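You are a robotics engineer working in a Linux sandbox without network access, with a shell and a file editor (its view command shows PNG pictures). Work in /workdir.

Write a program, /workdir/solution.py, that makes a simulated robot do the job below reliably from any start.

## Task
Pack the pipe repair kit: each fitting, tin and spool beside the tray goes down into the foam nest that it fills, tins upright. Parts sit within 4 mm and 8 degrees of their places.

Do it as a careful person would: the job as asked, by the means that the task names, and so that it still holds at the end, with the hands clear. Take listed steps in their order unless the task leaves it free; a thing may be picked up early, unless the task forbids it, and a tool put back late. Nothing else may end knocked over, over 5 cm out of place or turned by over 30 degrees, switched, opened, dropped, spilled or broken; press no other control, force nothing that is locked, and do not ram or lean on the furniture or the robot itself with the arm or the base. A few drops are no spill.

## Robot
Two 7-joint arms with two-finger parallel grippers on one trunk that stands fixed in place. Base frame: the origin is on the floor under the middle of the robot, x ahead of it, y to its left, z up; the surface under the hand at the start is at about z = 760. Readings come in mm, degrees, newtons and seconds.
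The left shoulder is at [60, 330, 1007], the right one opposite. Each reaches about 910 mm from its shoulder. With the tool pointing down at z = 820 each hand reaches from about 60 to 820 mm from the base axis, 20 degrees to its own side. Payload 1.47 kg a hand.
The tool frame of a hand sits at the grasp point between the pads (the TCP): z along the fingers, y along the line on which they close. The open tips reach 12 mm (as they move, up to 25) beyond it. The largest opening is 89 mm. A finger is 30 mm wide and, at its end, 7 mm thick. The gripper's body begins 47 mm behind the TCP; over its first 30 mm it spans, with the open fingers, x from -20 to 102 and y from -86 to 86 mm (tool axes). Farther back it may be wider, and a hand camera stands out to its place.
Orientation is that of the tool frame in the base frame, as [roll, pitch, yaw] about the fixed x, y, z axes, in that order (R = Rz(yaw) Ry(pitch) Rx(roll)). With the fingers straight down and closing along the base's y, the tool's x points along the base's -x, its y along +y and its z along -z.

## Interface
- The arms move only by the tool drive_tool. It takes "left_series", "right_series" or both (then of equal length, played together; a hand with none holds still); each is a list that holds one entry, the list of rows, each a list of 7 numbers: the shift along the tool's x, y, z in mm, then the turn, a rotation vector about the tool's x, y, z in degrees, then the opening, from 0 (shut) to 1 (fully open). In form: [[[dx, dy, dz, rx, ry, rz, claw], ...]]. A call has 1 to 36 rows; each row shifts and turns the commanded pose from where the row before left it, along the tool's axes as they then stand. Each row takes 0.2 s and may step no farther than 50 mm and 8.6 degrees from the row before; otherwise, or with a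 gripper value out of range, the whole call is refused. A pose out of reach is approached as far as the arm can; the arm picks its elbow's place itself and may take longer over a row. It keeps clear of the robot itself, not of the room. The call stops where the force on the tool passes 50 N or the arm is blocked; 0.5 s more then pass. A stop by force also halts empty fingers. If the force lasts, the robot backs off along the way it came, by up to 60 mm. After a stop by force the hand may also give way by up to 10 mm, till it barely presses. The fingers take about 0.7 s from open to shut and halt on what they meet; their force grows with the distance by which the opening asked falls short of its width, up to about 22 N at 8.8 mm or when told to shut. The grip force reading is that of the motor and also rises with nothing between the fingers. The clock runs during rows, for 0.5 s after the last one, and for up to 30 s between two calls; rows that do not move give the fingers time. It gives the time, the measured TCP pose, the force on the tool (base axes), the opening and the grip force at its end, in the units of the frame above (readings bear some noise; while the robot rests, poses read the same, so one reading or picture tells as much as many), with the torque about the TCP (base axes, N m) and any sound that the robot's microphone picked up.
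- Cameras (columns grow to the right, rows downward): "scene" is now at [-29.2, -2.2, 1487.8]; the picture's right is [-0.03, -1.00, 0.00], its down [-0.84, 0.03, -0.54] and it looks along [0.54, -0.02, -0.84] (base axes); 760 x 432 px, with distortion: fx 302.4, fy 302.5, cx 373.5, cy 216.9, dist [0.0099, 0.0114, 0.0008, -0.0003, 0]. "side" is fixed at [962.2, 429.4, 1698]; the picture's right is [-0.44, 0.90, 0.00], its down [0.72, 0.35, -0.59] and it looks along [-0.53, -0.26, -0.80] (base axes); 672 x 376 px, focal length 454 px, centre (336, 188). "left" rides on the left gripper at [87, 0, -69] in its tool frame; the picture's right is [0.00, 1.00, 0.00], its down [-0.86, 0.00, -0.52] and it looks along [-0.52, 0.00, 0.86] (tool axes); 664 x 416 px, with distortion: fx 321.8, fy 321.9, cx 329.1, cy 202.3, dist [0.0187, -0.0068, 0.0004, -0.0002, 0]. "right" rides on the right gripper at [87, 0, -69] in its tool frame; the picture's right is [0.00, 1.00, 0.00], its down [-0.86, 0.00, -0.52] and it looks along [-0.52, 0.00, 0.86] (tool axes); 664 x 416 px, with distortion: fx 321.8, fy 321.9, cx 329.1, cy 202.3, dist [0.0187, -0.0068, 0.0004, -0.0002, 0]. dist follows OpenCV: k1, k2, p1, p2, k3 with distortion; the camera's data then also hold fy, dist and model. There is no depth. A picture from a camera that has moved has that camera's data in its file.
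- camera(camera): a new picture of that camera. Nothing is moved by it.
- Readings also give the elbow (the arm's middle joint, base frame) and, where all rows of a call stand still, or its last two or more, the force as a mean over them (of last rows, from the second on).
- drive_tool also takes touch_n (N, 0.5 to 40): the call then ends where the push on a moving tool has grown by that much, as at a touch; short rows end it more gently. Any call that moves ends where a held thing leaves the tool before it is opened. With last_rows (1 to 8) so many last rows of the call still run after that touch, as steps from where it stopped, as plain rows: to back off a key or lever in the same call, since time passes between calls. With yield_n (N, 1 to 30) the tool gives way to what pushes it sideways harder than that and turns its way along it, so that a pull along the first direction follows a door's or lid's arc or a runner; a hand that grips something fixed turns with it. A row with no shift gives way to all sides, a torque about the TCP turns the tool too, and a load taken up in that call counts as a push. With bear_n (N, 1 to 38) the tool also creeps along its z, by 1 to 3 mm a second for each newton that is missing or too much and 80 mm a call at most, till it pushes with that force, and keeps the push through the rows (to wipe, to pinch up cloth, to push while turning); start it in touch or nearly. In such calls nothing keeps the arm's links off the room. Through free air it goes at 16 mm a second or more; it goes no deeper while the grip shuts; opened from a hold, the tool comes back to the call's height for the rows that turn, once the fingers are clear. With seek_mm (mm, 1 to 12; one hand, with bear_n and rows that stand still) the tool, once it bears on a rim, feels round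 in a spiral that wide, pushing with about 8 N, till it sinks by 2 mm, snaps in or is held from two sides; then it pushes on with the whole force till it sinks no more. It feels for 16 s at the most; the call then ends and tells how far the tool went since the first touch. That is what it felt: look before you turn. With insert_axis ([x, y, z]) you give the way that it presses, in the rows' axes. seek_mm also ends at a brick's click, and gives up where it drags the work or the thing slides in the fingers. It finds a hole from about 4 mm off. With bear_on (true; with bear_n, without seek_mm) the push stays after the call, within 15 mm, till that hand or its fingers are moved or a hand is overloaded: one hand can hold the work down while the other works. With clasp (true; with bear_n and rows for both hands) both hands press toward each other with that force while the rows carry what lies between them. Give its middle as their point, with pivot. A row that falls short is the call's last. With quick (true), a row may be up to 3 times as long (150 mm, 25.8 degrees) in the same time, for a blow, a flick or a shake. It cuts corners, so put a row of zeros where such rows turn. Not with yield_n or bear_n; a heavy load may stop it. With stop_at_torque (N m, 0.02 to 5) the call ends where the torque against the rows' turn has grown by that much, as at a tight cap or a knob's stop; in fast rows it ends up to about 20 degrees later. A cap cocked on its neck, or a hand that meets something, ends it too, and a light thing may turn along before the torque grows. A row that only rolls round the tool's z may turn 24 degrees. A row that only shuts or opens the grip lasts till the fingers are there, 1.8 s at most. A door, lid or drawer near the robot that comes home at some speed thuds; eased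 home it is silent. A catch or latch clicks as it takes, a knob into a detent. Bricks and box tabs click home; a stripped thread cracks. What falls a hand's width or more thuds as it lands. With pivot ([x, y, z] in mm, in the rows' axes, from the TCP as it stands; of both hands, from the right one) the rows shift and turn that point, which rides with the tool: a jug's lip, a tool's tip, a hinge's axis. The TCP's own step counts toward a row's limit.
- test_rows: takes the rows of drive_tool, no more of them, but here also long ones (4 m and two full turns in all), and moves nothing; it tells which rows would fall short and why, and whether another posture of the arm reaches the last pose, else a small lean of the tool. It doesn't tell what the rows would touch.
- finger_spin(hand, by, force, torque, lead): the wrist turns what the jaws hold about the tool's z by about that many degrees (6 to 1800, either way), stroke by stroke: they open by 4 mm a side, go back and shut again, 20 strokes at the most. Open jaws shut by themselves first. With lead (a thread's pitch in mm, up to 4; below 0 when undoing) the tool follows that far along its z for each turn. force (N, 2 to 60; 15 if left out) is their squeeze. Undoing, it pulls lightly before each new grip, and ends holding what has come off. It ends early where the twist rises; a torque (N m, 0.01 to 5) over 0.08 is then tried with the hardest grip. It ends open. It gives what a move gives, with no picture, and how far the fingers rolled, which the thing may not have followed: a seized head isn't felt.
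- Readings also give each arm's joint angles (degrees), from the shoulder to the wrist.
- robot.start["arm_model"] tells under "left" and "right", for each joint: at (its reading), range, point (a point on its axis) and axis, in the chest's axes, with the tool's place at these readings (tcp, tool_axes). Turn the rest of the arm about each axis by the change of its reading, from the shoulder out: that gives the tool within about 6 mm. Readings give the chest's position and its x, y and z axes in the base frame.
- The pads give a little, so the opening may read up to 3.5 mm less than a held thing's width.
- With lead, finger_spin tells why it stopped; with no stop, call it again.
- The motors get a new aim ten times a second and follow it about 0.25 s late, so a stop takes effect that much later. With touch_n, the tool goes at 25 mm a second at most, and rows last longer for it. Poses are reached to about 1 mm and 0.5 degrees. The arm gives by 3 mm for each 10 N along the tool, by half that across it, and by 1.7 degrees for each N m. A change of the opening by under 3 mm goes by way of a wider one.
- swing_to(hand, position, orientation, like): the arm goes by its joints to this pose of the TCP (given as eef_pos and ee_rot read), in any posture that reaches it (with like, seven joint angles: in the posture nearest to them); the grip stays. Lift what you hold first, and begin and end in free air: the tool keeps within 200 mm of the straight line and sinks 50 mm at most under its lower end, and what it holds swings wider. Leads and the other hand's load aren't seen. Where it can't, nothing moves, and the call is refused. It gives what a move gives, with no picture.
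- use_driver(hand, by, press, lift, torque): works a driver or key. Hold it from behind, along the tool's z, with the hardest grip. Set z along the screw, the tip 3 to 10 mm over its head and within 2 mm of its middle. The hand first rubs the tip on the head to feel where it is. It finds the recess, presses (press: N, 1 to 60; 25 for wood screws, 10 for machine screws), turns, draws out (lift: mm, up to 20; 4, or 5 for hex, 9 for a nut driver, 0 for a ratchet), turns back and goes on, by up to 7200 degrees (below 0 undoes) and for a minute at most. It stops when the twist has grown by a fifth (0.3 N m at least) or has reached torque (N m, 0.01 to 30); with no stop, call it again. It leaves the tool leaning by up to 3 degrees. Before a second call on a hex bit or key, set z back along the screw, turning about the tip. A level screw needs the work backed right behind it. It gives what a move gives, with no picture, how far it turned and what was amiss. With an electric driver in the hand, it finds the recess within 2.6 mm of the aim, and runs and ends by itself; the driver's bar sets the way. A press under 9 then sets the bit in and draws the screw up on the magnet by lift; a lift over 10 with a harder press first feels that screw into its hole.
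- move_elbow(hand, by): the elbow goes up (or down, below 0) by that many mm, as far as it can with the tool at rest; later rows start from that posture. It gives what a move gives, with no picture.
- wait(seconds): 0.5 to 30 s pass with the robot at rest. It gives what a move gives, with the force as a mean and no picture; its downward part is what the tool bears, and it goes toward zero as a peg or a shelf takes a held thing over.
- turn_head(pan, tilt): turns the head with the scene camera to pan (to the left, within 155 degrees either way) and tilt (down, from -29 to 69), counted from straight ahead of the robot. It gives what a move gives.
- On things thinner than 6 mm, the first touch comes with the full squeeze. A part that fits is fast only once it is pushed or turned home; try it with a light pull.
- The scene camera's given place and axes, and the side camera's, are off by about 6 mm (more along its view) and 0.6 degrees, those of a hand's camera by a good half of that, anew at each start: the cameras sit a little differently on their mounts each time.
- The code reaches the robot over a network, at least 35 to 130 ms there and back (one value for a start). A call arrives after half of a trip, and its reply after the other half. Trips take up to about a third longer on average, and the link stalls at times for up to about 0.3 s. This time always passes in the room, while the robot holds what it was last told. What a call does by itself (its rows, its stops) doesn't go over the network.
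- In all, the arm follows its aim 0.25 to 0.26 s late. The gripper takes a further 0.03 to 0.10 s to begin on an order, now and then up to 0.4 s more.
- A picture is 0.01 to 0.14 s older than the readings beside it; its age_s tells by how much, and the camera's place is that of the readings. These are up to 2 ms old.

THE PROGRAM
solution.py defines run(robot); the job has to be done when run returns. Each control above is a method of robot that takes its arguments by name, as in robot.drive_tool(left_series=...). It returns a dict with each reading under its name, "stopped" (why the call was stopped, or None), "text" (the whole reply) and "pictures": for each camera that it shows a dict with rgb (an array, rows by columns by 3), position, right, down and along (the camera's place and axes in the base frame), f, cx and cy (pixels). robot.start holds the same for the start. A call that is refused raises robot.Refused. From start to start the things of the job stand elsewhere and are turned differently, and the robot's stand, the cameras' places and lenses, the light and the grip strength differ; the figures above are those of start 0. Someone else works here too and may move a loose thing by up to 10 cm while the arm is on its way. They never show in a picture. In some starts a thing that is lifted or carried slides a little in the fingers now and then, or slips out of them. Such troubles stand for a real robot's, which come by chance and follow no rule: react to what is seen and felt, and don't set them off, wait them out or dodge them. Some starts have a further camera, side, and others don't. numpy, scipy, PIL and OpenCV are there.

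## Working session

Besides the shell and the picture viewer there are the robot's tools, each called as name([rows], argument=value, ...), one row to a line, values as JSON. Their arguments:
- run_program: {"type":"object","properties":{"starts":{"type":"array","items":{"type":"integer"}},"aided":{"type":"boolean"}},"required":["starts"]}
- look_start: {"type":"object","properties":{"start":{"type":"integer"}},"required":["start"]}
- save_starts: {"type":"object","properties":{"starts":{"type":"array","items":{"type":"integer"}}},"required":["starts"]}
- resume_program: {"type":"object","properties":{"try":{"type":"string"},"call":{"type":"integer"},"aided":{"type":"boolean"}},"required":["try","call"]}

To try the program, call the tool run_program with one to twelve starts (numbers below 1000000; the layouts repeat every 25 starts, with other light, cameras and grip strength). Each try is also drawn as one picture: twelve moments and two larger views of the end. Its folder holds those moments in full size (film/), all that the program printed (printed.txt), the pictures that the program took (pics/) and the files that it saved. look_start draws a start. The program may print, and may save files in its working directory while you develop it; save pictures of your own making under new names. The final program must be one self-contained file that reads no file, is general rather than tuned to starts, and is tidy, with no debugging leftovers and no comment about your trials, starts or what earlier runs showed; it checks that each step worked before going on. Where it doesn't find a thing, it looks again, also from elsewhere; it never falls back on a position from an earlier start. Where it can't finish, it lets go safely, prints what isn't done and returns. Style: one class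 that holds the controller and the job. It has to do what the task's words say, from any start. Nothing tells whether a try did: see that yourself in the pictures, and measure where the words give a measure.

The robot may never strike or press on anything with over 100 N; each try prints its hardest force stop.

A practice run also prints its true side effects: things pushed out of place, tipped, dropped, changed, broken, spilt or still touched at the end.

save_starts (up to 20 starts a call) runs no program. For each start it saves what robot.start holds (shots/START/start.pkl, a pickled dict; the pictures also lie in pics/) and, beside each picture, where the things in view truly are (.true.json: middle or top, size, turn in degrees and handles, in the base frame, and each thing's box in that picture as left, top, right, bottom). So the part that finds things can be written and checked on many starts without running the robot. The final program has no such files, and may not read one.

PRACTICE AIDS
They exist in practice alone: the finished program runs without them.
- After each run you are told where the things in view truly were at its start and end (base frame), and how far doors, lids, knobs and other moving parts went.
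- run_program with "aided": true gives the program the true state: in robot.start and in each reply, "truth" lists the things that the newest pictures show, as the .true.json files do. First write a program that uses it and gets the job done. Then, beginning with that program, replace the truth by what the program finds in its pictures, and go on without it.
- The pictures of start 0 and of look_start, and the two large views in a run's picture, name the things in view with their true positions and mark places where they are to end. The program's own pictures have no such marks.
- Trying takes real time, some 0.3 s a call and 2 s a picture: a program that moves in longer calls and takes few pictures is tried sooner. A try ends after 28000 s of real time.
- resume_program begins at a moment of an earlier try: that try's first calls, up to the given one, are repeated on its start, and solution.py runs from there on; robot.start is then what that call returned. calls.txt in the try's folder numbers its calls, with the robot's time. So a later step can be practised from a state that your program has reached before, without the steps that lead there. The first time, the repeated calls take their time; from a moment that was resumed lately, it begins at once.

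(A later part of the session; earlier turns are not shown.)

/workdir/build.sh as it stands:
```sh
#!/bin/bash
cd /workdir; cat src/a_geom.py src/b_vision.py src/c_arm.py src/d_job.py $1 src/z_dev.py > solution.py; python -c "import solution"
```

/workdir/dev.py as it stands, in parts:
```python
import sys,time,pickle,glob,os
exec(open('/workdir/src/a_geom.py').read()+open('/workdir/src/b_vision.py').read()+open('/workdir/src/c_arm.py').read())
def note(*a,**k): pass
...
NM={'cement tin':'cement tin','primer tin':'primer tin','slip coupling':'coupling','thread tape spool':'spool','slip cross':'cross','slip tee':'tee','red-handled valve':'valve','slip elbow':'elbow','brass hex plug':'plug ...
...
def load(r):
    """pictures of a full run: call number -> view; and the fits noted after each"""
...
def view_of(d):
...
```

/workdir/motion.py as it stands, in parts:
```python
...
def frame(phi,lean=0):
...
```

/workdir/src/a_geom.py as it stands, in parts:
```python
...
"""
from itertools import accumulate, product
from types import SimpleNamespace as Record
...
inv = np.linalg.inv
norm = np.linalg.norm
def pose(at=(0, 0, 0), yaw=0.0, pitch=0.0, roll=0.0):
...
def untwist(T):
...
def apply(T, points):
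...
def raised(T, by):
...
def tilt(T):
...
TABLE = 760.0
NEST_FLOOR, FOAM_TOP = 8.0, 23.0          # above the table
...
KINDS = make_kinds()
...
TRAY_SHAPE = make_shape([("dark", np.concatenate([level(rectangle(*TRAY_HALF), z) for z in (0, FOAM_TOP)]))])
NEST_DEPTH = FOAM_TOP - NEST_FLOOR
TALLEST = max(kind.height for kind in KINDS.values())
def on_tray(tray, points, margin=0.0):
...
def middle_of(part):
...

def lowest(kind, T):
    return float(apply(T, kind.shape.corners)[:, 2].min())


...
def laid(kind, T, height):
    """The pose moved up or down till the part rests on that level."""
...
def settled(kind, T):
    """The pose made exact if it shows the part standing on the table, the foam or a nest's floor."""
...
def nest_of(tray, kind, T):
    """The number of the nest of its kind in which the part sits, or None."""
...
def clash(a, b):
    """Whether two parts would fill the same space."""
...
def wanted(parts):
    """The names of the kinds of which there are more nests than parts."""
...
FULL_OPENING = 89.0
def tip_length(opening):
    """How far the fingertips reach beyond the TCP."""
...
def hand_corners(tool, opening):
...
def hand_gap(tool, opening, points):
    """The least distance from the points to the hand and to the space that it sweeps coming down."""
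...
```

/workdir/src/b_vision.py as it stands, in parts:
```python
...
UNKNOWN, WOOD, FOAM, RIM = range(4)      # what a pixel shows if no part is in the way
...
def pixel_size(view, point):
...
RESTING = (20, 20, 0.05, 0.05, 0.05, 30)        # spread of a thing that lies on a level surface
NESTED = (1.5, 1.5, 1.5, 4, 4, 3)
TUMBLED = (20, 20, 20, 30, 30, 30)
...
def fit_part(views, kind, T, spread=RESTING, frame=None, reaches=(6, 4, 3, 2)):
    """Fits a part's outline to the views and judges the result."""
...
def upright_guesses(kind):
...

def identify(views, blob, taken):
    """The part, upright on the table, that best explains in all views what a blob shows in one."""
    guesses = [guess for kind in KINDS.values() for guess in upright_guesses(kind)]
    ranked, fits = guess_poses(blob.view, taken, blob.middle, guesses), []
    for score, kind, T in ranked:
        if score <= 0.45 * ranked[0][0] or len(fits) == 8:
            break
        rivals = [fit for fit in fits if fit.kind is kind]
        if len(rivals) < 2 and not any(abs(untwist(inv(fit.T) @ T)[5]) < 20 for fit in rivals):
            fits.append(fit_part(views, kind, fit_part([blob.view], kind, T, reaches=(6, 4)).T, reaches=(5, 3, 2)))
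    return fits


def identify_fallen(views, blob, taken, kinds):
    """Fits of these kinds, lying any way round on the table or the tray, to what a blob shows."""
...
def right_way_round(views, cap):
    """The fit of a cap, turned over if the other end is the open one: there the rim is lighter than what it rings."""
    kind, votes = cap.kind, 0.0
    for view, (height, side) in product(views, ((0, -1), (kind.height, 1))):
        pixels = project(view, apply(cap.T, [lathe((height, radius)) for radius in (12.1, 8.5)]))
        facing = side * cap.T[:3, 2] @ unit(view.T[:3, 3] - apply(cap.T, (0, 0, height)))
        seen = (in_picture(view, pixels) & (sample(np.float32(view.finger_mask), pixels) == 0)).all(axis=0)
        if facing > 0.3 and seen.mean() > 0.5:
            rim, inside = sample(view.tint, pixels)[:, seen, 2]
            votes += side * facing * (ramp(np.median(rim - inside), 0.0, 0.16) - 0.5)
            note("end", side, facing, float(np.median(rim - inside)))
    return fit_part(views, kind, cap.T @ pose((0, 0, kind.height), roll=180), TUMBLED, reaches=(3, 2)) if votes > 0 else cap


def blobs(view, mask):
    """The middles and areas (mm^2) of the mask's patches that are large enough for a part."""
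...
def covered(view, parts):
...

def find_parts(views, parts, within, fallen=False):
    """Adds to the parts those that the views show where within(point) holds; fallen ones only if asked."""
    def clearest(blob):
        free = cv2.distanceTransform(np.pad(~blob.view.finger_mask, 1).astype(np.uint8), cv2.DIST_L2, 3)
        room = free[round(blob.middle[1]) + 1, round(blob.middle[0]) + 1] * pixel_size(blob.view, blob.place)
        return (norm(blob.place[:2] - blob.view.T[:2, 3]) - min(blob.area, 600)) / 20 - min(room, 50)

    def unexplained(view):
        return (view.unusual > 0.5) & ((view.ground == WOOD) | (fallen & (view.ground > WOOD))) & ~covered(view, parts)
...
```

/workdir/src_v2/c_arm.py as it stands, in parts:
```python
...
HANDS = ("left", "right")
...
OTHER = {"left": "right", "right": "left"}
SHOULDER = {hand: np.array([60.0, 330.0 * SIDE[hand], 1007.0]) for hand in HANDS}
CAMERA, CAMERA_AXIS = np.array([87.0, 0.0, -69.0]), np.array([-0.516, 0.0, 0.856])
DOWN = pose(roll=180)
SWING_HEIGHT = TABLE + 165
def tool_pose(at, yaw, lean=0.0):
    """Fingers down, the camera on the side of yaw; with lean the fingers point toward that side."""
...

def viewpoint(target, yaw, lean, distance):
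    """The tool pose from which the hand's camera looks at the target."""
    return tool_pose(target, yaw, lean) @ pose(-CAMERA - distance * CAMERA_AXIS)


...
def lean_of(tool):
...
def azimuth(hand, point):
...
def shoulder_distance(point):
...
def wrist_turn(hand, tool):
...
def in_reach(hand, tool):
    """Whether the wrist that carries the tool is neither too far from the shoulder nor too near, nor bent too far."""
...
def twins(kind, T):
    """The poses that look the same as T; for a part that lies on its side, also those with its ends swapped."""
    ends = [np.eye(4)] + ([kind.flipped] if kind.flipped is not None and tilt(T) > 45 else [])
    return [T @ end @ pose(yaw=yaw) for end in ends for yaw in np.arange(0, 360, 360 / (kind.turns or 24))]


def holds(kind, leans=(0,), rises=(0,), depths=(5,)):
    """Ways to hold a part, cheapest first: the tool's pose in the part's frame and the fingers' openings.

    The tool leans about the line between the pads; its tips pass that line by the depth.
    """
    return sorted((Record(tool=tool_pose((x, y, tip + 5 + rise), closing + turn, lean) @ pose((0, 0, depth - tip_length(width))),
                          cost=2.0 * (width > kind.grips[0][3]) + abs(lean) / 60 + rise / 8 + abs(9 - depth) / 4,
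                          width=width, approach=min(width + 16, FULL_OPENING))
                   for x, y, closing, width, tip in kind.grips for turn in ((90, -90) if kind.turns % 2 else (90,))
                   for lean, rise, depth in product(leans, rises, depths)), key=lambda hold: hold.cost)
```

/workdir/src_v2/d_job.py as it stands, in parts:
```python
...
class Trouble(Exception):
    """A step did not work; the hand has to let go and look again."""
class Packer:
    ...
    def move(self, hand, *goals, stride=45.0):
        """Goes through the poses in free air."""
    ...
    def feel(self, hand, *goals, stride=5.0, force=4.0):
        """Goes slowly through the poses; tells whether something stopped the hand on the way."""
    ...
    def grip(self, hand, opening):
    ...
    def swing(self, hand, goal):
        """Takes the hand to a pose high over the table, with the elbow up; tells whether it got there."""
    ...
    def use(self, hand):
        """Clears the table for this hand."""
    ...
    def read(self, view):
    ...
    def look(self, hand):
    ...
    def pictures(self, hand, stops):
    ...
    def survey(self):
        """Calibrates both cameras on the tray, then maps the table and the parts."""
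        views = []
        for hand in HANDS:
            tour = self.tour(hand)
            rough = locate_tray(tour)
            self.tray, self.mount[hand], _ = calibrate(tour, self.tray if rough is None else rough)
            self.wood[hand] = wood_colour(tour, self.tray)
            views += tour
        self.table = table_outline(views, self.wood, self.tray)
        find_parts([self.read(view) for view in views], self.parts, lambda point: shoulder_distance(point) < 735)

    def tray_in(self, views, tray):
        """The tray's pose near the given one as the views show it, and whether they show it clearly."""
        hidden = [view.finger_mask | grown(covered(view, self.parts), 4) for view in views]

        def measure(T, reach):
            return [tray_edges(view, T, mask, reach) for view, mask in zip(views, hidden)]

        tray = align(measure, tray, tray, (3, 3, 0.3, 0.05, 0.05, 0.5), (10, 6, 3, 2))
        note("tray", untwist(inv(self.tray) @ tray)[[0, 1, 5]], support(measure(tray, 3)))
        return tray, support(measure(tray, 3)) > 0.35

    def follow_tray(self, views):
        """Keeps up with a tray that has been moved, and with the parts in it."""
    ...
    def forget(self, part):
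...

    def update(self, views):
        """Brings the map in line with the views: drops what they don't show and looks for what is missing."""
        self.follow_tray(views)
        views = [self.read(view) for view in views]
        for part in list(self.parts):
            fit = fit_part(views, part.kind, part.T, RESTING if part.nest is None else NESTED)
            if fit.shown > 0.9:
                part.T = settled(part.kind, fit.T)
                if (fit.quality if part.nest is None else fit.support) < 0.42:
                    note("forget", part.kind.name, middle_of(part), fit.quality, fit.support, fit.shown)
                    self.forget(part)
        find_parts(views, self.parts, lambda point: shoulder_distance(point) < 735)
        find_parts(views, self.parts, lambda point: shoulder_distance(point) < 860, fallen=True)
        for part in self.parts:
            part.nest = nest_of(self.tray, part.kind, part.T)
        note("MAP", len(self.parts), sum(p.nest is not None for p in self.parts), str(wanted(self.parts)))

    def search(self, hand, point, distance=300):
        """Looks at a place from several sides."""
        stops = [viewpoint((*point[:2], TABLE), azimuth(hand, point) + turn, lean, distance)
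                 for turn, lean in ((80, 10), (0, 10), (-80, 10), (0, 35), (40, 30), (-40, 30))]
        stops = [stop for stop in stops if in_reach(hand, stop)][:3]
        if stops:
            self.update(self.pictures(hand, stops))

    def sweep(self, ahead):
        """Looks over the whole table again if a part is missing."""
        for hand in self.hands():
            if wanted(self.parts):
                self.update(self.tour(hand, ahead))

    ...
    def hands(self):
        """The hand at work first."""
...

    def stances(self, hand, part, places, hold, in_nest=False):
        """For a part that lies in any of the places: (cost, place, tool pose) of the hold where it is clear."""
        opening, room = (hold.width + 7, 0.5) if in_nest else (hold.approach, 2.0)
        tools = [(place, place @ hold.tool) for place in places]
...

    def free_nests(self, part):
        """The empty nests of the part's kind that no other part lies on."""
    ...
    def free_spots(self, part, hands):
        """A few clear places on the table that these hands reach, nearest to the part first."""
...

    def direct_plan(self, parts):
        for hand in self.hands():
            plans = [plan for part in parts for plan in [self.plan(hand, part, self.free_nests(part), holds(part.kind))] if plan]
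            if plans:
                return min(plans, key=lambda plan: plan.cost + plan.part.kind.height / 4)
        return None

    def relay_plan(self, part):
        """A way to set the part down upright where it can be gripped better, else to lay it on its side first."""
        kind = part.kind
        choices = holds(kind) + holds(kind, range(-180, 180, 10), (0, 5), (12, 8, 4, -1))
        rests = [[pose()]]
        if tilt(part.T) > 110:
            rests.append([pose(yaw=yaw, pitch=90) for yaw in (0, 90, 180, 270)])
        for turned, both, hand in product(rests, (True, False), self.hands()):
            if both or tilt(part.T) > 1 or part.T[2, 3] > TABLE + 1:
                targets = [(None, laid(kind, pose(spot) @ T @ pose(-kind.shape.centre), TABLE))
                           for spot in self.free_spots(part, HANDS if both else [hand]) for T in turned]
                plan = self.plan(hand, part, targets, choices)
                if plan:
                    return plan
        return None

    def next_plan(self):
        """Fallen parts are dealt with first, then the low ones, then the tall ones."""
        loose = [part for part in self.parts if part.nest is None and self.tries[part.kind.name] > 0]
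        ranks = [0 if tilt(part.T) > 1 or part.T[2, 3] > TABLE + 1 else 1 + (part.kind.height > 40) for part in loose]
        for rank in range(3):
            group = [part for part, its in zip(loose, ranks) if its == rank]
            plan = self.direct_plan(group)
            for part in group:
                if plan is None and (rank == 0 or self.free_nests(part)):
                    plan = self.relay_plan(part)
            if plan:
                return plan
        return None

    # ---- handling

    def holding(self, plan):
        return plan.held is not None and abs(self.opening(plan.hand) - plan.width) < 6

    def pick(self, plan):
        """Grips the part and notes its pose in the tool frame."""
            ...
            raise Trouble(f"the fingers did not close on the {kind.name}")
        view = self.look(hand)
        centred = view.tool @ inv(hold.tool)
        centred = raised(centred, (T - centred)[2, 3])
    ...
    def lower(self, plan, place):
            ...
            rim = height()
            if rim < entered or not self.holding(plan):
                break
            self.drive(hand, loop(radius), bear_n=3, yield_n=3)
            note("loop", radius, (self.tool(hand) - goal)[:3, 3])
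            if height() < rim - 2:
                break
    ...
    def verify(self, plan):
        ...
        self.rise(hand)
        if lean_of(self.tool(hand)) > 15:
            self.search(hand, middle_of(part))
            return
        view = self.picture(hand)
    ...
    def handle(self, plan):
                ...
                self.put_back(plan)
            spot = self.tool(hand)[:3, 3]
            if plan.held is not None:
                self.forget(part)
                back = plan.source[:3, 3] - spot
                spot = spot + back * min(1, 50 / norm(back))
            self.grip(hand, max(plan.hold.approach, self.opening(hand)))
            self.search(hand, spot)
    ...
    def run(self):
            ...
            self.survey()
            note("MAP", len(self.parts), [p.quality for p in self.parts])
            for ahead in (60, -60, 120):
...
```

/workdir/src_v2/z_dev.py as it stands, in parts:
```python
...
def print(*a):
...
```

View /workdir/v/a.png

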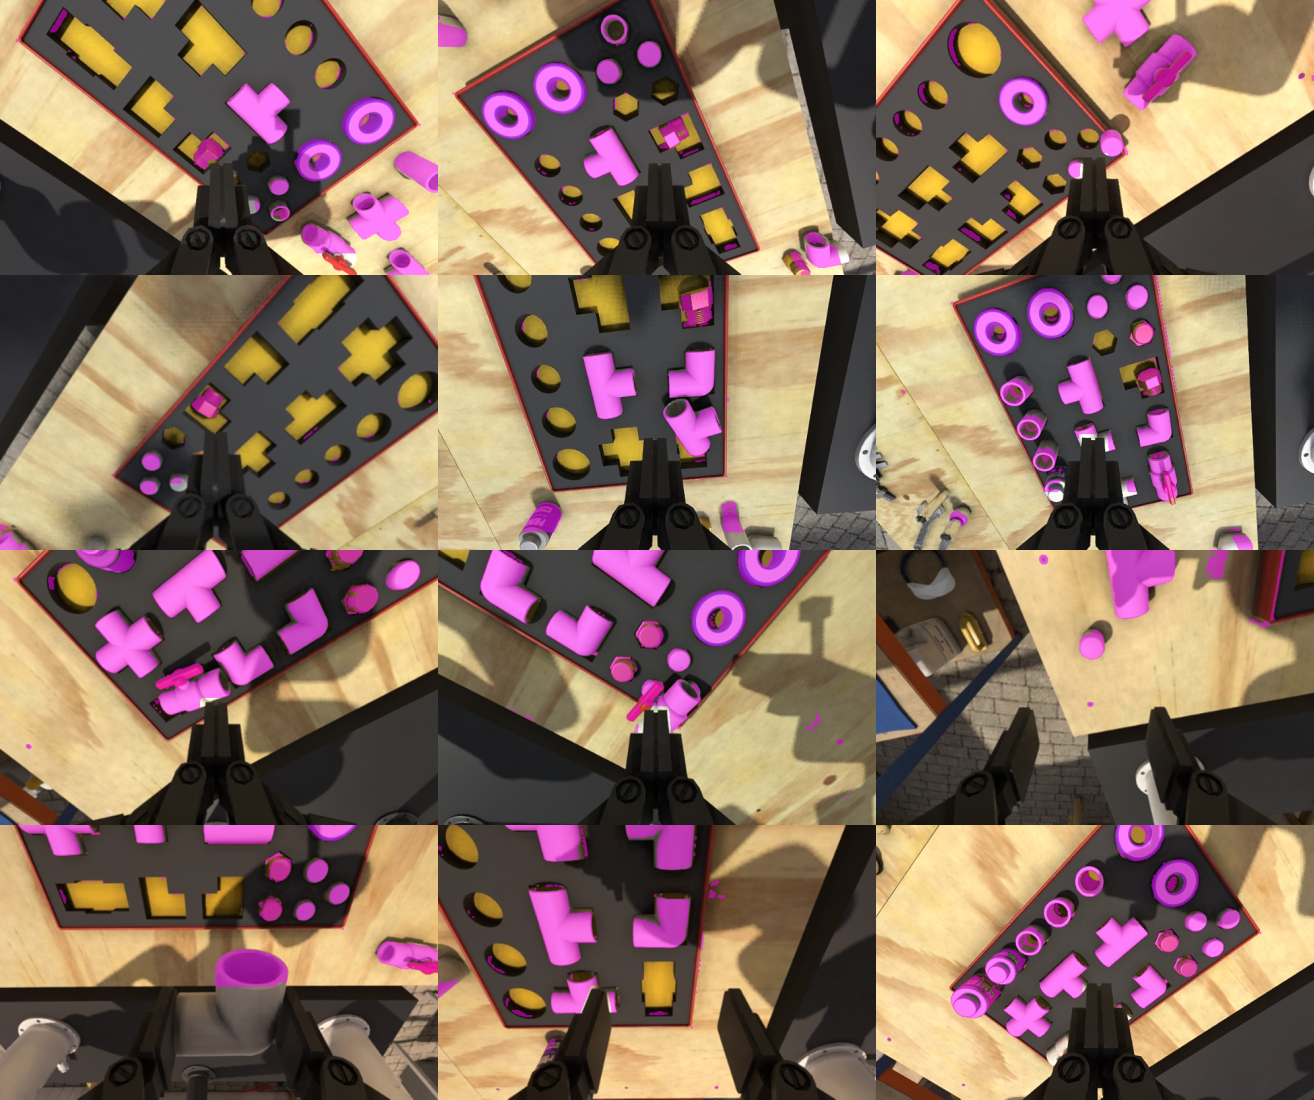

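```bash
cd /workdir && python - <<'E'
p='src/b_vision.py';s=open(p).read()
a=s.index("def find_parts")
s=s[:a]+'''def find_parts(views, parts, fallen=False):
    """Adds to the parts those that the views show upright on the table; if asked, also those that have fallen."""
    def clearest(blob):
        free = cv2.distanceTransform(np.pad(~blob.view.finger_mask, 1).astype(np.uint8), cv2.DIST_L2, 3)
        room = free[round(blob.middle[1]) + 1, round(blob.middle[0]) + 1] * pixel_size(blob.view, blob.place)
        return (norm(blob.place[:2] - blob.view.T[:2, 3]) - min(blob.area, 600)) / 20 - min(room, 50)

    def unexplained(view):
        return (view.unusual > 0.5) & ((view.ground == WOOD) | (fallen & (view.ground > WOOD))) & ~covered(view, parts)

    def new(fit):
        return fit.kind.name in wanted(parts) and not any(clash(fit, part) for part in parts)

    doubtful, tried, count = [], [], -1
    while count < len(parts) and wanted(parts):
        count = len(parts)
        for blob in sorted((blob for view in views for blob in blobs(view, unexplained(view))), key=clearest):
            taken = covered(blob.view, parts)
            if (taken[round(blob.middle[1]), round(blob.middle[0])] or not wanted(parts)
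                    or shoulder_distance(blob.place) > (860 if fallen else 735)
                    or sum(norm(place - blob.place) < 35 for place in tried) >= 3):
                continue
            tried.append(blob.place)
            kinds = [KINDS[name] for name in (wanted(parts) if fallen else KINDS)]
            fits = [] if on_tray(blob.view.tray, blob.place) else identify(views, blob, taken, kinds)
            if fallen:
                fits += identify_fallen(views, blob, taken, kinds)
            fit = max(fits, key=lambda fit: fit.score, default=None)
            if fit and fallen and fit.kind.name == "cap":
                fit = right_way_round(views, fit)
            if fit and fallen: note("found", fit.kind.name, middle_of(fit), tilt(fit.T), fit.quality, fit.shown, fit.score)
            if fit and new(fit):
                (parts if fit.quality > 0.65 and fit.shown > 0.8 else doubtful).append(fit)
    for fit in sorted(doubtful, key=lambda fit: -fit.score):
        if fit.quality > 0.45 and shoulder_distance(middle_of(fit)) < 720 and new(fit):
            parts.append(fit)
'''
s=s.replace('''def identify(views, blob, taken):
    """The part, upright on the table, that best explains in all views what a blob shows in one."""
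    guesses = [guess for kind in KINDS.values() for guess in upright_guesses(kind)]
''','''def identify(views, blob, taken, kinds):
    """Fits of these kinds, upright on the table, in all views to what a blob shows in one."""
    guesses = [guess for kind in kinds for guess in upright_guesses(kind)]
''')
s=s.replace('''    return fit_part(views, kind, cap.T @ pose((0, 0, kind.height), roll=180), TUMBLED, reaches=(3, 2)) if votes > 0 else cap
''','''    if votes <= 0:
        return cap
    turned = fit_part(views, kind, cap.T @ pose((0, 0, kind.height), roll=180), TUMBLED, reaches=(3, 2))
    return fit_part(views, kind, settled(kind, turned.T), reaches=(3, 2))
''')
open(p,'w').write(s)

p='src/c_arm.py';s=open(p).read()
s=s.replace("CAMERA, CAMERA_AXIS = np.array([87.0, 0.0, -69.0]), np.array([-0.516, 0.0, 0.856])\n","CAMERA, CAMERA_PITCH = np.array([87.0, 0.0, -69.0]), 31.0\n")
s=s.replace('''def viewpoint(target, yaw, lean, distance):
    """The tool pose from which the hand's camera looks at the target."""
    return tool_pose(target, yaw, lean) @ pose(-CAMERA - distance * CAMERA_AXIS)
''','''def viewpoint(target, yaw, lean, distance, above=0.0):
    """The tool pose from which the hand's camera sees the target, by that angle above its picture's middle."""
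    return tool_pose(target, yaw, lean) @ pose(-CAMERA - distance * pose(pitch=above - CAMERA_PITCH)[:3, 2])
''')
a=s.index("def holds")
s=s[:a]+'''@cache
def holds(name, leaning=False):
    """Ways to hold a kind of part, cheapest first: the tool's pose in the part's frame and the fingers' openings.

    The tool leans about the line between the pads; its tips pass that line by the depth.
    """
    kind, found = KINDS[name], []
    rises = (0, 5, -5, -10) if kind.flipped is None else (0, 5)
    variants = list(product(range(-180, 180, 10), rises, (12, 8, 5, 1, -2))) if leaning else [(0, 0, 5)]
    for x, y, closing, width, height in kind.grips:
        approach = min(width + 16, FULL_OPENING)
        corners = np.concatenate([hand_corners(np.eye(4), opening) for opening in (width, approach)])
        for turn, (lean, rise, depth) in product((90, -90) if kind.turns % 2 else (90,), variants):
            tool = tool_pose((x, y, height + 5 + rise), closing + turn, lean) @ pose((0, 0, depth - tip_length(width)))
            cost = 2.0 * (width > kind.grips[0][3]) + abs(lean) / 60 + abs(rise) / 8 + abs(9 - depth) / 4
            found.append(Record(tool=tool, cost=cost, width=width, approach=approach, corners=corners))
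    return sorted(found, key=lambda hold: hold.cost)
'''
s=s.replace('''    return [T @ end @ pose(yaw=yaw) for end in ends for yaw in np.arange(0, 360, 360 / (kind.turns or 24))]''','''    return np.array([T @ end @ pose(yaw=yaw) for end in ends for yaw in np.arange(0, 360, 360 / (kind.turns or 24))])''')
open(p,'w').write(s)

p='src/a_geom.py';s=open(p).read()
s=s.replace("from itertools import","from functools import cache\nfrom itertools import")
s=s.replace('''def lowest(kind, T):''','''def standing(part):
    """Whether the part stands upright on the table."""
    return tilt(part.T) < 1 and part.T[2, 3] < TABLE + 1


def lowest(kind, T):''')
open(p,'w').write(s)

p='src/d_job.py';s=open(p).read()
s=s.replace("self.parts, lambda point: shoulder_distance(point) < 735)\n\n    def tray_in","self.parts)\n\n    def tray_in")
a=s.index("    def update(self");b=s.index("    def sweep(self")
s=s[:a]+'''    def update(self, views):
        """Brings the map in line with the views: drops what they don't show and looks for what is missing."""
        self.follow_tray(views)
        views = [self.read(view) for view in views]
        for packed in (False, True):
            count = len(self.parts)
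            for part in [part for part in self.parts if packed == (part.nest is not None)]:
                fit = fit_part(views, part.kind, part.T, NESTED if packed else RESTING)
                if fit.shown > 0.9:
                    part.T = settled(part.kind, fit.T)
                    if (fit.support if packed else fit.quality) < 0.42:
                        note("forget", part.kind.name, middle_of(part), fit.quality, fit.support, fit.shown)
                        self.forget(part)
            if not packed or len(self.parts) < count:
                find_parts(views, self.parts, fallen=True)
        for part in self.parts:
            if not hasattr(part, "told"): part.told = note("NEW", part.kind.name, middle_of(part), tilt(part.T), part.quality)
            part.nest = nest_of(self.tray, part.kind, part.T)
        note("MAP", len(self.parts), sum(p.nest is not None for p in self.parts), str(wanted(self.parts)))

    def search(self, hand, point, distance=300):
        """Looks at a place from several sides."""
        stops = [viewpoint((*point[:2], TABLE + FOAM_TOP), azimuth(hand, point) + turn, lean, distance, 13)
                 for turn, lean in ((90, 0), (0, 0), (-90, 0), (0, 45), (45, 40), (-45, 40))]
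        stops = [stop for stop in stops if in_reach(hand, stop)][:3]
        if stops:
            self.update(self.pictures(hand, stops))

'''+s[b:]
a=s.index("    def stances(self");b=s.index("    def free_nests(self")
s=s[:a]+'''    def stances(self, hand, places, hold, in_nest=False):
        """Of the poses that a part may have, those in which the arm gets to the hold over table and tray."""
        tools = places @ hold.tool
        good = (tools[:, 2, 2] < -np.cos(np.radians(15 if in_nest else 76))) & (abs(tools[:, 2, 1]) < 0.5)
        if not in_nest:
            corners = hold.corners @ tools[good, :3, :3].transpose(0, 2, 1) + tools[good, None, :3, 3]
            good[good] = (corners[..., 2] > TABLE + np.where(on_tray(self.tray, corners), FOAM_TOP, 1.5)).all(axis=1)
        return (place for place, tool in zip(places[good], tools[good])
                if in_reach(hand, tool) and in_reach(hand, raised(tool, 60)))

    def clear(self, hand, part, places, hold, in_nest=False):
        """(cost, place, the wrist's turn) for those of the places where the hand touches nothing else."""
        opening, room = (hold.width + 7, 0.5) if in_nest else (hold.approach, 2.0)
        clouds = [apply(other.T, other.kind.shape.cloud) for other in self.parts if other is not part]
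        points = np.concatenate(clouds + [apply(raised(self.tray, -1000 * in_nest), TRAY_SHAPE.cloud)])
        found = []
        for place in places:
            tool = place @ hold.tool
            gap, turn = hand_gap(tool, opening, points), wrist_turn(hand, tool)
            if gap > room:
                failures = sum(norm(untwist(inv(tool) @ other)) < 25 for other in self.failed)
                cost = 1.5 * max(room + 7 - gap, 0) + abs(turn) / 200 + 8 * abs(tool[2, 1]) + 3 * failures
                found.append((cost, place, turn))
        return found

    def plans(self, hand, part, targets, leaning=False):
        """Some ways for the hand to take the part to one of the (nest, pose) targets."""
        found, now = [], wrist_turn(hand, self.tool(hand))
        sources, targets = twins(part.kind, part.T), [(nest, twins(part.kind, T)) for nest, T in targets]
        for hold in holds(part.kind.name, leaning):
            picks = list(self.stances(hand, sources, hold))
            if not picks or all(next(self.stances(hand, places, hold, nest is not None), None) is None
                                for nest, places in targets):
                continue
            picks = self.clear(hand, part, picks, hold)
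            for nest, places in targets if picks else []:
                puts = self.clear(hand, part, self.stances(hand, places, hold, nest is not None), hold, nest is not None)
                for (pick_cost, source, pick_turn), (put_cost, place, put_turn) in product(picks, puts):
                    cost = (hold.cost + pick_cost + put_cost + abs(pick_turn - now) / 60
                            + abs(put_turn - pick_turn) / 40 + norm((place - source)[:2, 3]) / 200)
                    found.append(Record(cost=cost, hand=hand, part=part, hold=hold, source=source, place=place, nest=nest))
            if len({id(plan.hold) for plan in found}) >= 4:
                break
        return found

'''+s[b:]
a=s.index("    def direct_plan(self");b=s.index("    # ---- handling")
s=s[:a]+'''    def direct_plan(self, parts):
        for hand in self.hands():
            plans = [plan for part in parts for plan in self.plans(hand, part, self.free_nests(part))]
            if plans:
                return min(plans, key=lambda plan: plan.cost + plan.part.kind.height / 4)
        return None

    def relay_plan(self, part):
        """A way to set the part down in the open: upright if possible, else on its side or as it lies."""
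        kind = part.kind
        rests = [[np.eye(4)]]
        if not standing(part):
            sides = [pose(pitch=90), pose(pitch=-90)] if kind.turns in (0, 6) else [pose(roll=90), pose(roll=-90)]
            rests += [[pose(yaw=yaw) @ rest for yaw in range(0, 360, 90) for rest in group]
                      for group in (sides, [pose(roll=180)])]
        for turned, shared in product(rests, (True,) if standing(part) else (True, False)):
            plans = []
            for hand in HANDS:
                targets = [(None, laid(kind, pose(spot) @ T @ pose(-kind.shape.centre), TABLE))
                           for spot in self.free_spots(part, HANDS if shared else [hand]) for T in turned]
                plans += self.plans(hand, part, targets, leaning=True)
            if plans:
                return min(plans, key=lambda plan: plan.cost + 3 * lean_of(plan.source @ plan.hold.tool) / 60)
        return None

    def next_plan(self):
        """Fallen parts are dealt with first, then the low ones, then the tall ones."""
        loose = [part for part in self.parts if part.nest is None and self.tries[part.kind.name] > 0]
        ranks = [1 + (part.kind.height > 40) if standing(part) else 0 for part in loose]
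        for rank in range(3):
            group = [part for part, its in zip(loose, ranks) if its == rank]
            plan = self.direct_plan(group)
            for part in group:
                if plan is None and (rank == 0 or self.free_nests(part)):
                    plan = self.relay_plan(part)
            if plan:
                return plan
        return None

'''+s[b:]
a=s.index("    def pick(self");b=s.index("        view = self.look(hand)\n        centred")
s=s[:a]+'''    def descend(self, hand, goal, opening):
        """Goes straight to the goal, slowly once the hand is as low as the parts; tells whether it got there."""
        start = self.aim[hand]
        way = (goal - start)[:3, 3]
        room = min(hand_corners(start, opening)[:, 2].min() - (TABLE + TALLEST + 8), -way[2])
        if room > 10:
            self.move(hand, pose(way * (1 + room / way[2]) * -1) @ goal)
        if -way[2] - room > 1:
            self.feel(hand, goal)
        return norm((self.tool(hand) - goal)[:3, 3]) < 3.5

    def pick(self, plan):
        """Grips the part and notes its pose in the tool frame."""
        hand, part, hold = plan.hand, plan.part, plan.hold
        kind, T = part.kind, plan.source
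        back = hold.tool @ pose((0, 0, -140 if hold.approach > hold.width + 10 else -80))
        self.use(hand)
        if not self.swing(hand, raised(T @ back, max(SWING_HEIGHT - (T @ back)[2, 3], 0))):
            raise Trouble(f"the arm does not get over the {kind.name}")
        self.claw[hand] = hold.approach / FULL_OPENING
        if (T @ back)[2, 3] < SWING_HEIGHT - 20 and not self.descend(hand, T @ back, hold.approach):
            raise Trouble(f"the hand met something on its way to the {kind.name}")
        fit = fit_part([self.look(hand)], kind, T, reaches=(8, 5, 3, 2))
        note("look", fit, T, fit.support)
        if max(fit.quality, fit.support) < 0.4:
            raise Trouble(f"the {kind.name} is not where it was seen")
        part.T = plan.source = T = fit.T
        if not self.descend(hand, T @ hold.tool, hold.approach):
            raise Trouble(f"the fingers met something beside the {kind.name}")
        self.grip(hand, 0)
        plan.width = self.opening(hand)
        if not -4 < plan.width - hold.width < (3 if standing(part) else 10):
            raise Trouble(f"the fingers did not close on the {kind.name}")
'''+s[b:]
s=s.replace("pose(way * (1 + room / way[2]) * -1) @ goal","pose(-way * (1 + room / way[2])) @ goal")
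s=s.replace('''            if rim < entered or not self.holding(plan):
                break
''','''            if rim < entered or not self.holding(plan):
                break
            if rim > NEST_DEPTH + 7:
                raise Trouble(f"something lies in the way of the {plan.part.kind.name}")
''')
s=s.replace('''        if lean_of(self.tool(hand)) > 15:
            self.search(hand, middle_of(part))
''','''        if lean_of(self.tool(hand)) > 15 or tilt(plan.source) > 15:
            self.forget(part)
            self.search(hand, middle_of(part))
''')
s=s.replace('''            spot = self.tool(hand)[:3, 3]
            if plan.held is not None:
                self.forget(part)
                back = plan.source[:3, 3] - spot
                spot = spot + back * min(1, 50 / norm(back))
''','''            spot = middle_of(part)
            if plan.held is not None:
                back = plan.source[:3, 3] - self.tool(hand)[:3, 3]
                spot = self.tool(hand)[:3, 3] + back * min(1, 50 / norm(back))
            self.forget(part)
''')
s=s.replace('''            note("MAP", len(self.parts), [p.quality for p in self.parts])''','''            note("MAP", len(self.parts), [p.quality for p in self.parts], [setattr(p, "told", 1) for p in self.parts][0])''')
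open(p,'w').write(s)
E
grep -n "viewpoint" src/*.py | head; cat > t28.py <<'E'
# replay the searches after drops: RUN...
from dev import *
exec(open('/workdir/src/d_job.py').read())
OUT=[]
def note(tag,*a,**k):
    if tag in('found','forget','end') and '-v' in sys.argv: print('     ',tag,*[x.round(1) if isinstance(x,np.ndarray) else round(x,2) if isinstance(x,float) else x for x in a])
def packer(d):
    k=Packer.__new__(Packer);s=d.st
    k.tray,k.table,k.mount,k.wood=s['tray'],s['table'],s['mount'],s['wood'];k.failed=[];k.parked={OTHER[d.hand]};k.reading=d.l
    k.parts=[Record(kind=KINDS[n],T=T,nest=q,told=1) for n,T,q in s['parts']];k.tries={n:5 for n in KINDS}
    return k
if __name__=='__main__':
  ims=[]
  for r in [a for a in sys.argv[1:] if a[0]!='-']:
    only=None
    if ':' in r: r,only=r.split(':');only=list(map(int,only.split(',')))
    D,L=load(r);N=open(glob.glob('runs/%s*'%r)[0]+'/notes.txt').read().split('\n')
    for l in N:
        w=l.split()
        if len(w)>1 and w[1]=='DROP':
            n0=int(w[0]);ns=[n for n in sorted(D) if n>n0][:3]
            if only and n0 not in only: continue
            k=packer(D[ns[0]]);t=time.time();vs=[view_of(D[n]) for n in ns]
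            old=list(k.parts);k.update(vs);new=[p for p in k.parts if not any(p is o for o in old)];t1=time.time()-t
            o=[]
            for p in new:
                tr=[x for n in ns for x in D[n].truth if NM[x['name']]==p.kind.name and norm(x['centre']-middle_of(p))<25]
                t=time.time();pl=None if p.nest is not None else k.direct_plan([p]) or k.relay_plan(p)
                o.append('%s %s tilt %.0f q%.2f | true %s | plan %s %.1fs'%(p.kind.name,middle_of(p).round(),tilt(p.T),p.quality,tr and ((tr[0]['centre']-middle_of(p)).round(),tr[0]['tilt']),pl and (pl.hand[0],pl.nest,round(tilt(pl.place)),round(lean_of(pl.source@pl.hold.tool)),round(lean_of(pl.place@pl.hold.tool)),round(pl.hold.cost,1)),time.time()-t))
            print(r[-2:],n0,w[2],'%.1fs'%t1,wanted(k.parts),*o,flush=True)
E
(python t28.py 013_start15 013_start17 013_start18 > o0.txt 2>&1 &  python t28.py 013_start20 013_start21 013_start22 > o1.txt 2>&1; wait); cat o0.txt o1.txt | sed 's/array//g; s/np.float64//g'
```

```text
src/c_arm.py:17:def viewpoint(target, yaw, lean, distance, above=0.0):
src/d_job.py:124:        return self.pictures(hand, [viewpoint(*stop) for stop in stops])
src/d_job.py:198:        stops = [viewpoint((*point[:2], TABLE + FOAM_TOP), azimuth(hand, point) + turn, lean, distance, 13)
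15 37 spool 1.6s [] spool [480. -85. 779.] tilt 0 q0.88 | true (([ 1.,  0., -0.]), 0) | plan None 0.0s
15 81 cap 3.2s [] cap [264.  20. 774.] tilt 93 q0.84 | true [] | plan ('l', None, 0, 23, 70, 2.8) 2.0s
15 141 cap 5.2s [] cap [418. -76. 788.] tilt 27 q0.70 | true [] | plan ('l', None, 0, 4, 30, 1.5) 5.4s
15 157 plug 2.7s [] plug [290. -19. 775.] tilt 0 q0.83 | true (([ 1., -0., -0.]), 0) | plan ('r', 6, 0, 0, 0, 1.0) 0.2s
15 188 tee 4.9s [] tee [469.  -7. 798.] tilt 22 q0.87 | true (([ 1.,  0., -1.]), 21) | plan ('l', None, 0, 14, 10, 1.0) 0.6s
15 269 plug 2.7s [] plug [476. 304. 775.] tilt 0 q0.77 | true (([ 1., -0., -0.]), 0) | plan ('l', 5, 0, 0, 0, 1.0) 0.1s
15 350 coupling 2.7s [] coupling [ 330. -204.  777.] tilt 90 q0.86 | true (([ 1., -1.,  0.]), 90) | plan ('r', None, 0, 21, 70, 1.4) 2.7s
15 385 coupling 2.7s [] coupling [ 430. -192.  787.] tilt 0 q0.80 | true (([ 0., -1., -0.]), 0) | plan ('l', 15, 0, 0, 0, 1.0) 0.4s
17 64 cap 4.0s [] cap [301.  62. 773.] tilt 0 q0.86 | true [] | plan ('r', 1, 0, 0, 0, 1.0) 0.6s
17 93 cap 3.0s [] cap [392. -62. 789.] tilt 49 q0.95 | true [] | plan ('l', None, 0, 3, 50, 2.5) 4.7s
17 128 cap 3.9s [] cap [372. -85. 796.] tilt 0 q0.84 | true [] | plan ('r', 2, 0, 0, 0, 1.0) 0.4s
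17 204 spool 2.1s [] spool [538. 287. 794.] tilt 0 q0.81 | true (([ 1.,  1., -0.]), 0) | plan ('l', 3, 0, 0, 0, 1.0) 0.3s
17 233 cap 2.7s [] cap [307. 130. 773.] tilt 0 q0.74 | true (([ 0., -0., -0.]), 0) | plan ('l', 0, 0, 0, 0, 1.0) 0.2s
17 262 plug 14.2s [] tee [402. 404. 777.] tilt 0 q0.92 | true (([ 0., -1.,  0.]), 0) | plan ('l', 10, 0, 0, 0, 3.0) 0.1s elbow [266. 378. 777.] tilt 0 q0.90 | true (([ 1., -0.,  0.]), 0) | plan ('l', 7, 0, 0, 0, 1.0) 0.0s plug [348. 355. 774.] tilt 88 q0.82 | true (([1., 0., 1.]), 90) | plan None 4.8s
17 303 plug 6.9s [] elbow [244. 381. 777.] tilt 0 q0.87 | true (([ 1., -0.,  0.]), 0) | plan ('l', None, 0, 10, 10, 0.4) 0.7s plug [292. 402. 775.] tilt 0 q0.81 | true (([ 1., -0., -0.]), 0) | plan ('l', 6, 0, 0, 0, 1.0) 0.1s
17 333 plug 2.6s [] plug [381.  78. 781.] tilt 96 q0.77 | true (([ 2., -0.,  2.]), 100) | plan None 2.1s
18 51 cap 2.5s [] cap [348.   4. 799.] tilt 12 q0.95 | true [] | plan ('r', 1, 0, 12, 0, 1.0) 0.4s
18 79 cap 2.7s [] cap [ 323. -169.  773.] tilt 0 q0.91 | true [] | plan ('r', 2, 0, 0, 0, 1.0) 0.4s
18 122 plug 4.3s [] plug [372.  97. 782.] tilt 99 q0.67 | true (([ 1., -1.,  1.]), 100) | plan ('r', None, 90, 1, 10, 5.7) 3.3s
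18 167 spool 7.2s [] spool [523. 345. 787.] tilt 41 q0.82 | true (([-0.,  0., -1.]), 40) | plan ('l', 3, 0, 41, 0, 1.0) 0.1s plug [376.  99. 787.] tilt 103 q0.77 | true (([-3., -3., -4.]), 100) | plan ('r', None, 90, 3, 10, 4.3) 3.8s
18 197 plug 2.8s [] plug [378. 443. 775.] tilt 0 q0.80 | true (([ 0., -0., -0.]), 0) | plan ('l', None, 0, 20, 20, 0.6) 2.8s
18 213 elbow 5.5s [] elbow [471. 445. 777.] tilt 0 q0.95 | true (([-0.,  0.,  0.]), 180) | plan ('l', 7, 0, 0, 0, 1.0) 0.0s
18 229 tee 5.3s [] tee [ 477. -133.  777.] tilt 0 q0.92 | true (([-0., -0.,  0.]), 0) | plan ('l', 9, 0, 0, 0, 1.0) 0.0s
18 273 tee 4.9s [] tee [383. 233. 797.] tilt 22 q0.87 | true (([-0.,  0., -0.]), 159) | plan ('l', None, 0, 14, 10, 1.0) 0.5s
20 50 spool 6.2s [] valve [ 342. -343.  790.] tilt 0 q0.85 | true (([ 1., -1., -0.]), 0) | plan ('r', 12, 0, 0, 0, 1.0) 0.0s spool [ 322. -426.  771.] tilt 0 q0.79 | true (([ 0.,  0., -0.]), 0) | plan ('r', 4, 0, 0, 0, 1.0) 0.3s
20 79 cap 4.0s [] cap [ 371. -128.  786.] tilt 40 q0.96 | true (([-0., -1., -0.]), 39) | plan ('r', None, 0, 4, 40, 2.3) 4.0s
20 109 tee 11.4s [] tee [293.  34. 777.] tilt 0 q0.93 | true (([ 0., -0.,  0.]), 0) | plan ('r', 9, 0, 0, 0, 1.0) 0.0s
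20 125 elbow 4.7s [] elbow [422. 259. 777.] tilt 0 q0.91 | true (([-0.,  0.,  0.]), 180) | plan ('r', 8, 0, 0, 0, 1.0) 0.1s
20 154 tee 5.2s [] tee [ 428. -333.  777.] tilt 0 q0.92 | true (([ 0., -0.,  0.]), 0) | plan ('r', 9, 0, 0, 0, 1.0) 0.0s
20 196 tee 7.8s [] tee [377.  15. 796.] tilt 30 q0.94 | true (([ 0., -0.,  0.]), 30) | plan ('r', 10, 0, 30, 0, 3.0) 0.0s
20 227 plug 3.3s [] plug [497. 251. 775.] tilt 0 q0.75 | true (([ 1.,  1., -0.]), 0) | plan ('l', 5, 0, 0, 0, 1.0) 0.2s
20 256 elbow 5.1s [] elbow [385. 108. 792.] tilt 26 q0.92 | true (([-0.,  1., -1.]), 25) | plan ('l', None, 0, 12, 20, 2.0) 0.6s
21 168 tee 6.3s [] tee [408. 186. 800.] tilt 0 q0.92 | true (([0., 1., 0.]), 0) | plan ('l', 9, 0, 0, 0, 3.0) 0.0s
21 237 valve 6.0s [] valve [393. 142. 798.] tilt 65 q0.71 | true (([ 1.,  0., -0.]), 66) | plan ('r', None, 0, 14, 60, 5.8) 0.6s
21 347 valve 6.5s [] valve [ 358. -140.  808.] tilt 77 q0.77 | true (([-0.,  0., -0.]), 76) | plan ('l', None, 0, 67, 10, 3.0) 0.3s
22 50 cap 3.3s [] cap [ 311. -121.  773.] tilt 0 q0.83 | true [] | plan ('r', 1, 0, 0, 0, 1.0) 0.4s
22 79 cap 2.6s [] cap [ 474. -220.  774.] tilt 88 q0.92 | true [] | plan ('r', None, 0, 19, 70, 2.8) 1.3s
22 145 cap 2.6s [] cap [ 503. -217.  774.] tilt 88 q0.92 | true [] | plan ('r', None, 0, 18, 70, 2.8) 1.1s
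22 207 cap 2.3s [] cap [386. -20. 781.] tilt 89 q0.81 | true (([ 0., -0., -0.]), 89) | plan None 1.8s
22 394 tee 3.7s [] tee [341. 305. 788.] tilt 89 q0.88 | true (([ 0.,  1., -1.]), 90) | plan ('r', None, 0, 31, 60, 6.4) 0.6s
22 430 tee 3.8s [] tee [340. 325. 787.] tilt 90 q0.89 | true (([-0.,  1., -0.]), 90) | plan ('l', None, 0, 40, 50, 3.7) 0.4s
22 466 tee 4.3s [] tee [421. 143. 800.] tilt 0 q0.92 | true (([0., 1., 0.]), 180) | plan ('l', 10, 0, 0, 0, 1.0) 0.1s
22 495 tee 4.5s [] tee [458. -57. 800.] tilt 0 q0.78 | true (([ 0., -0.,  0.]), 2) | plan ('l', 10, 0, 0, 0, 1.0) 0.0s
```

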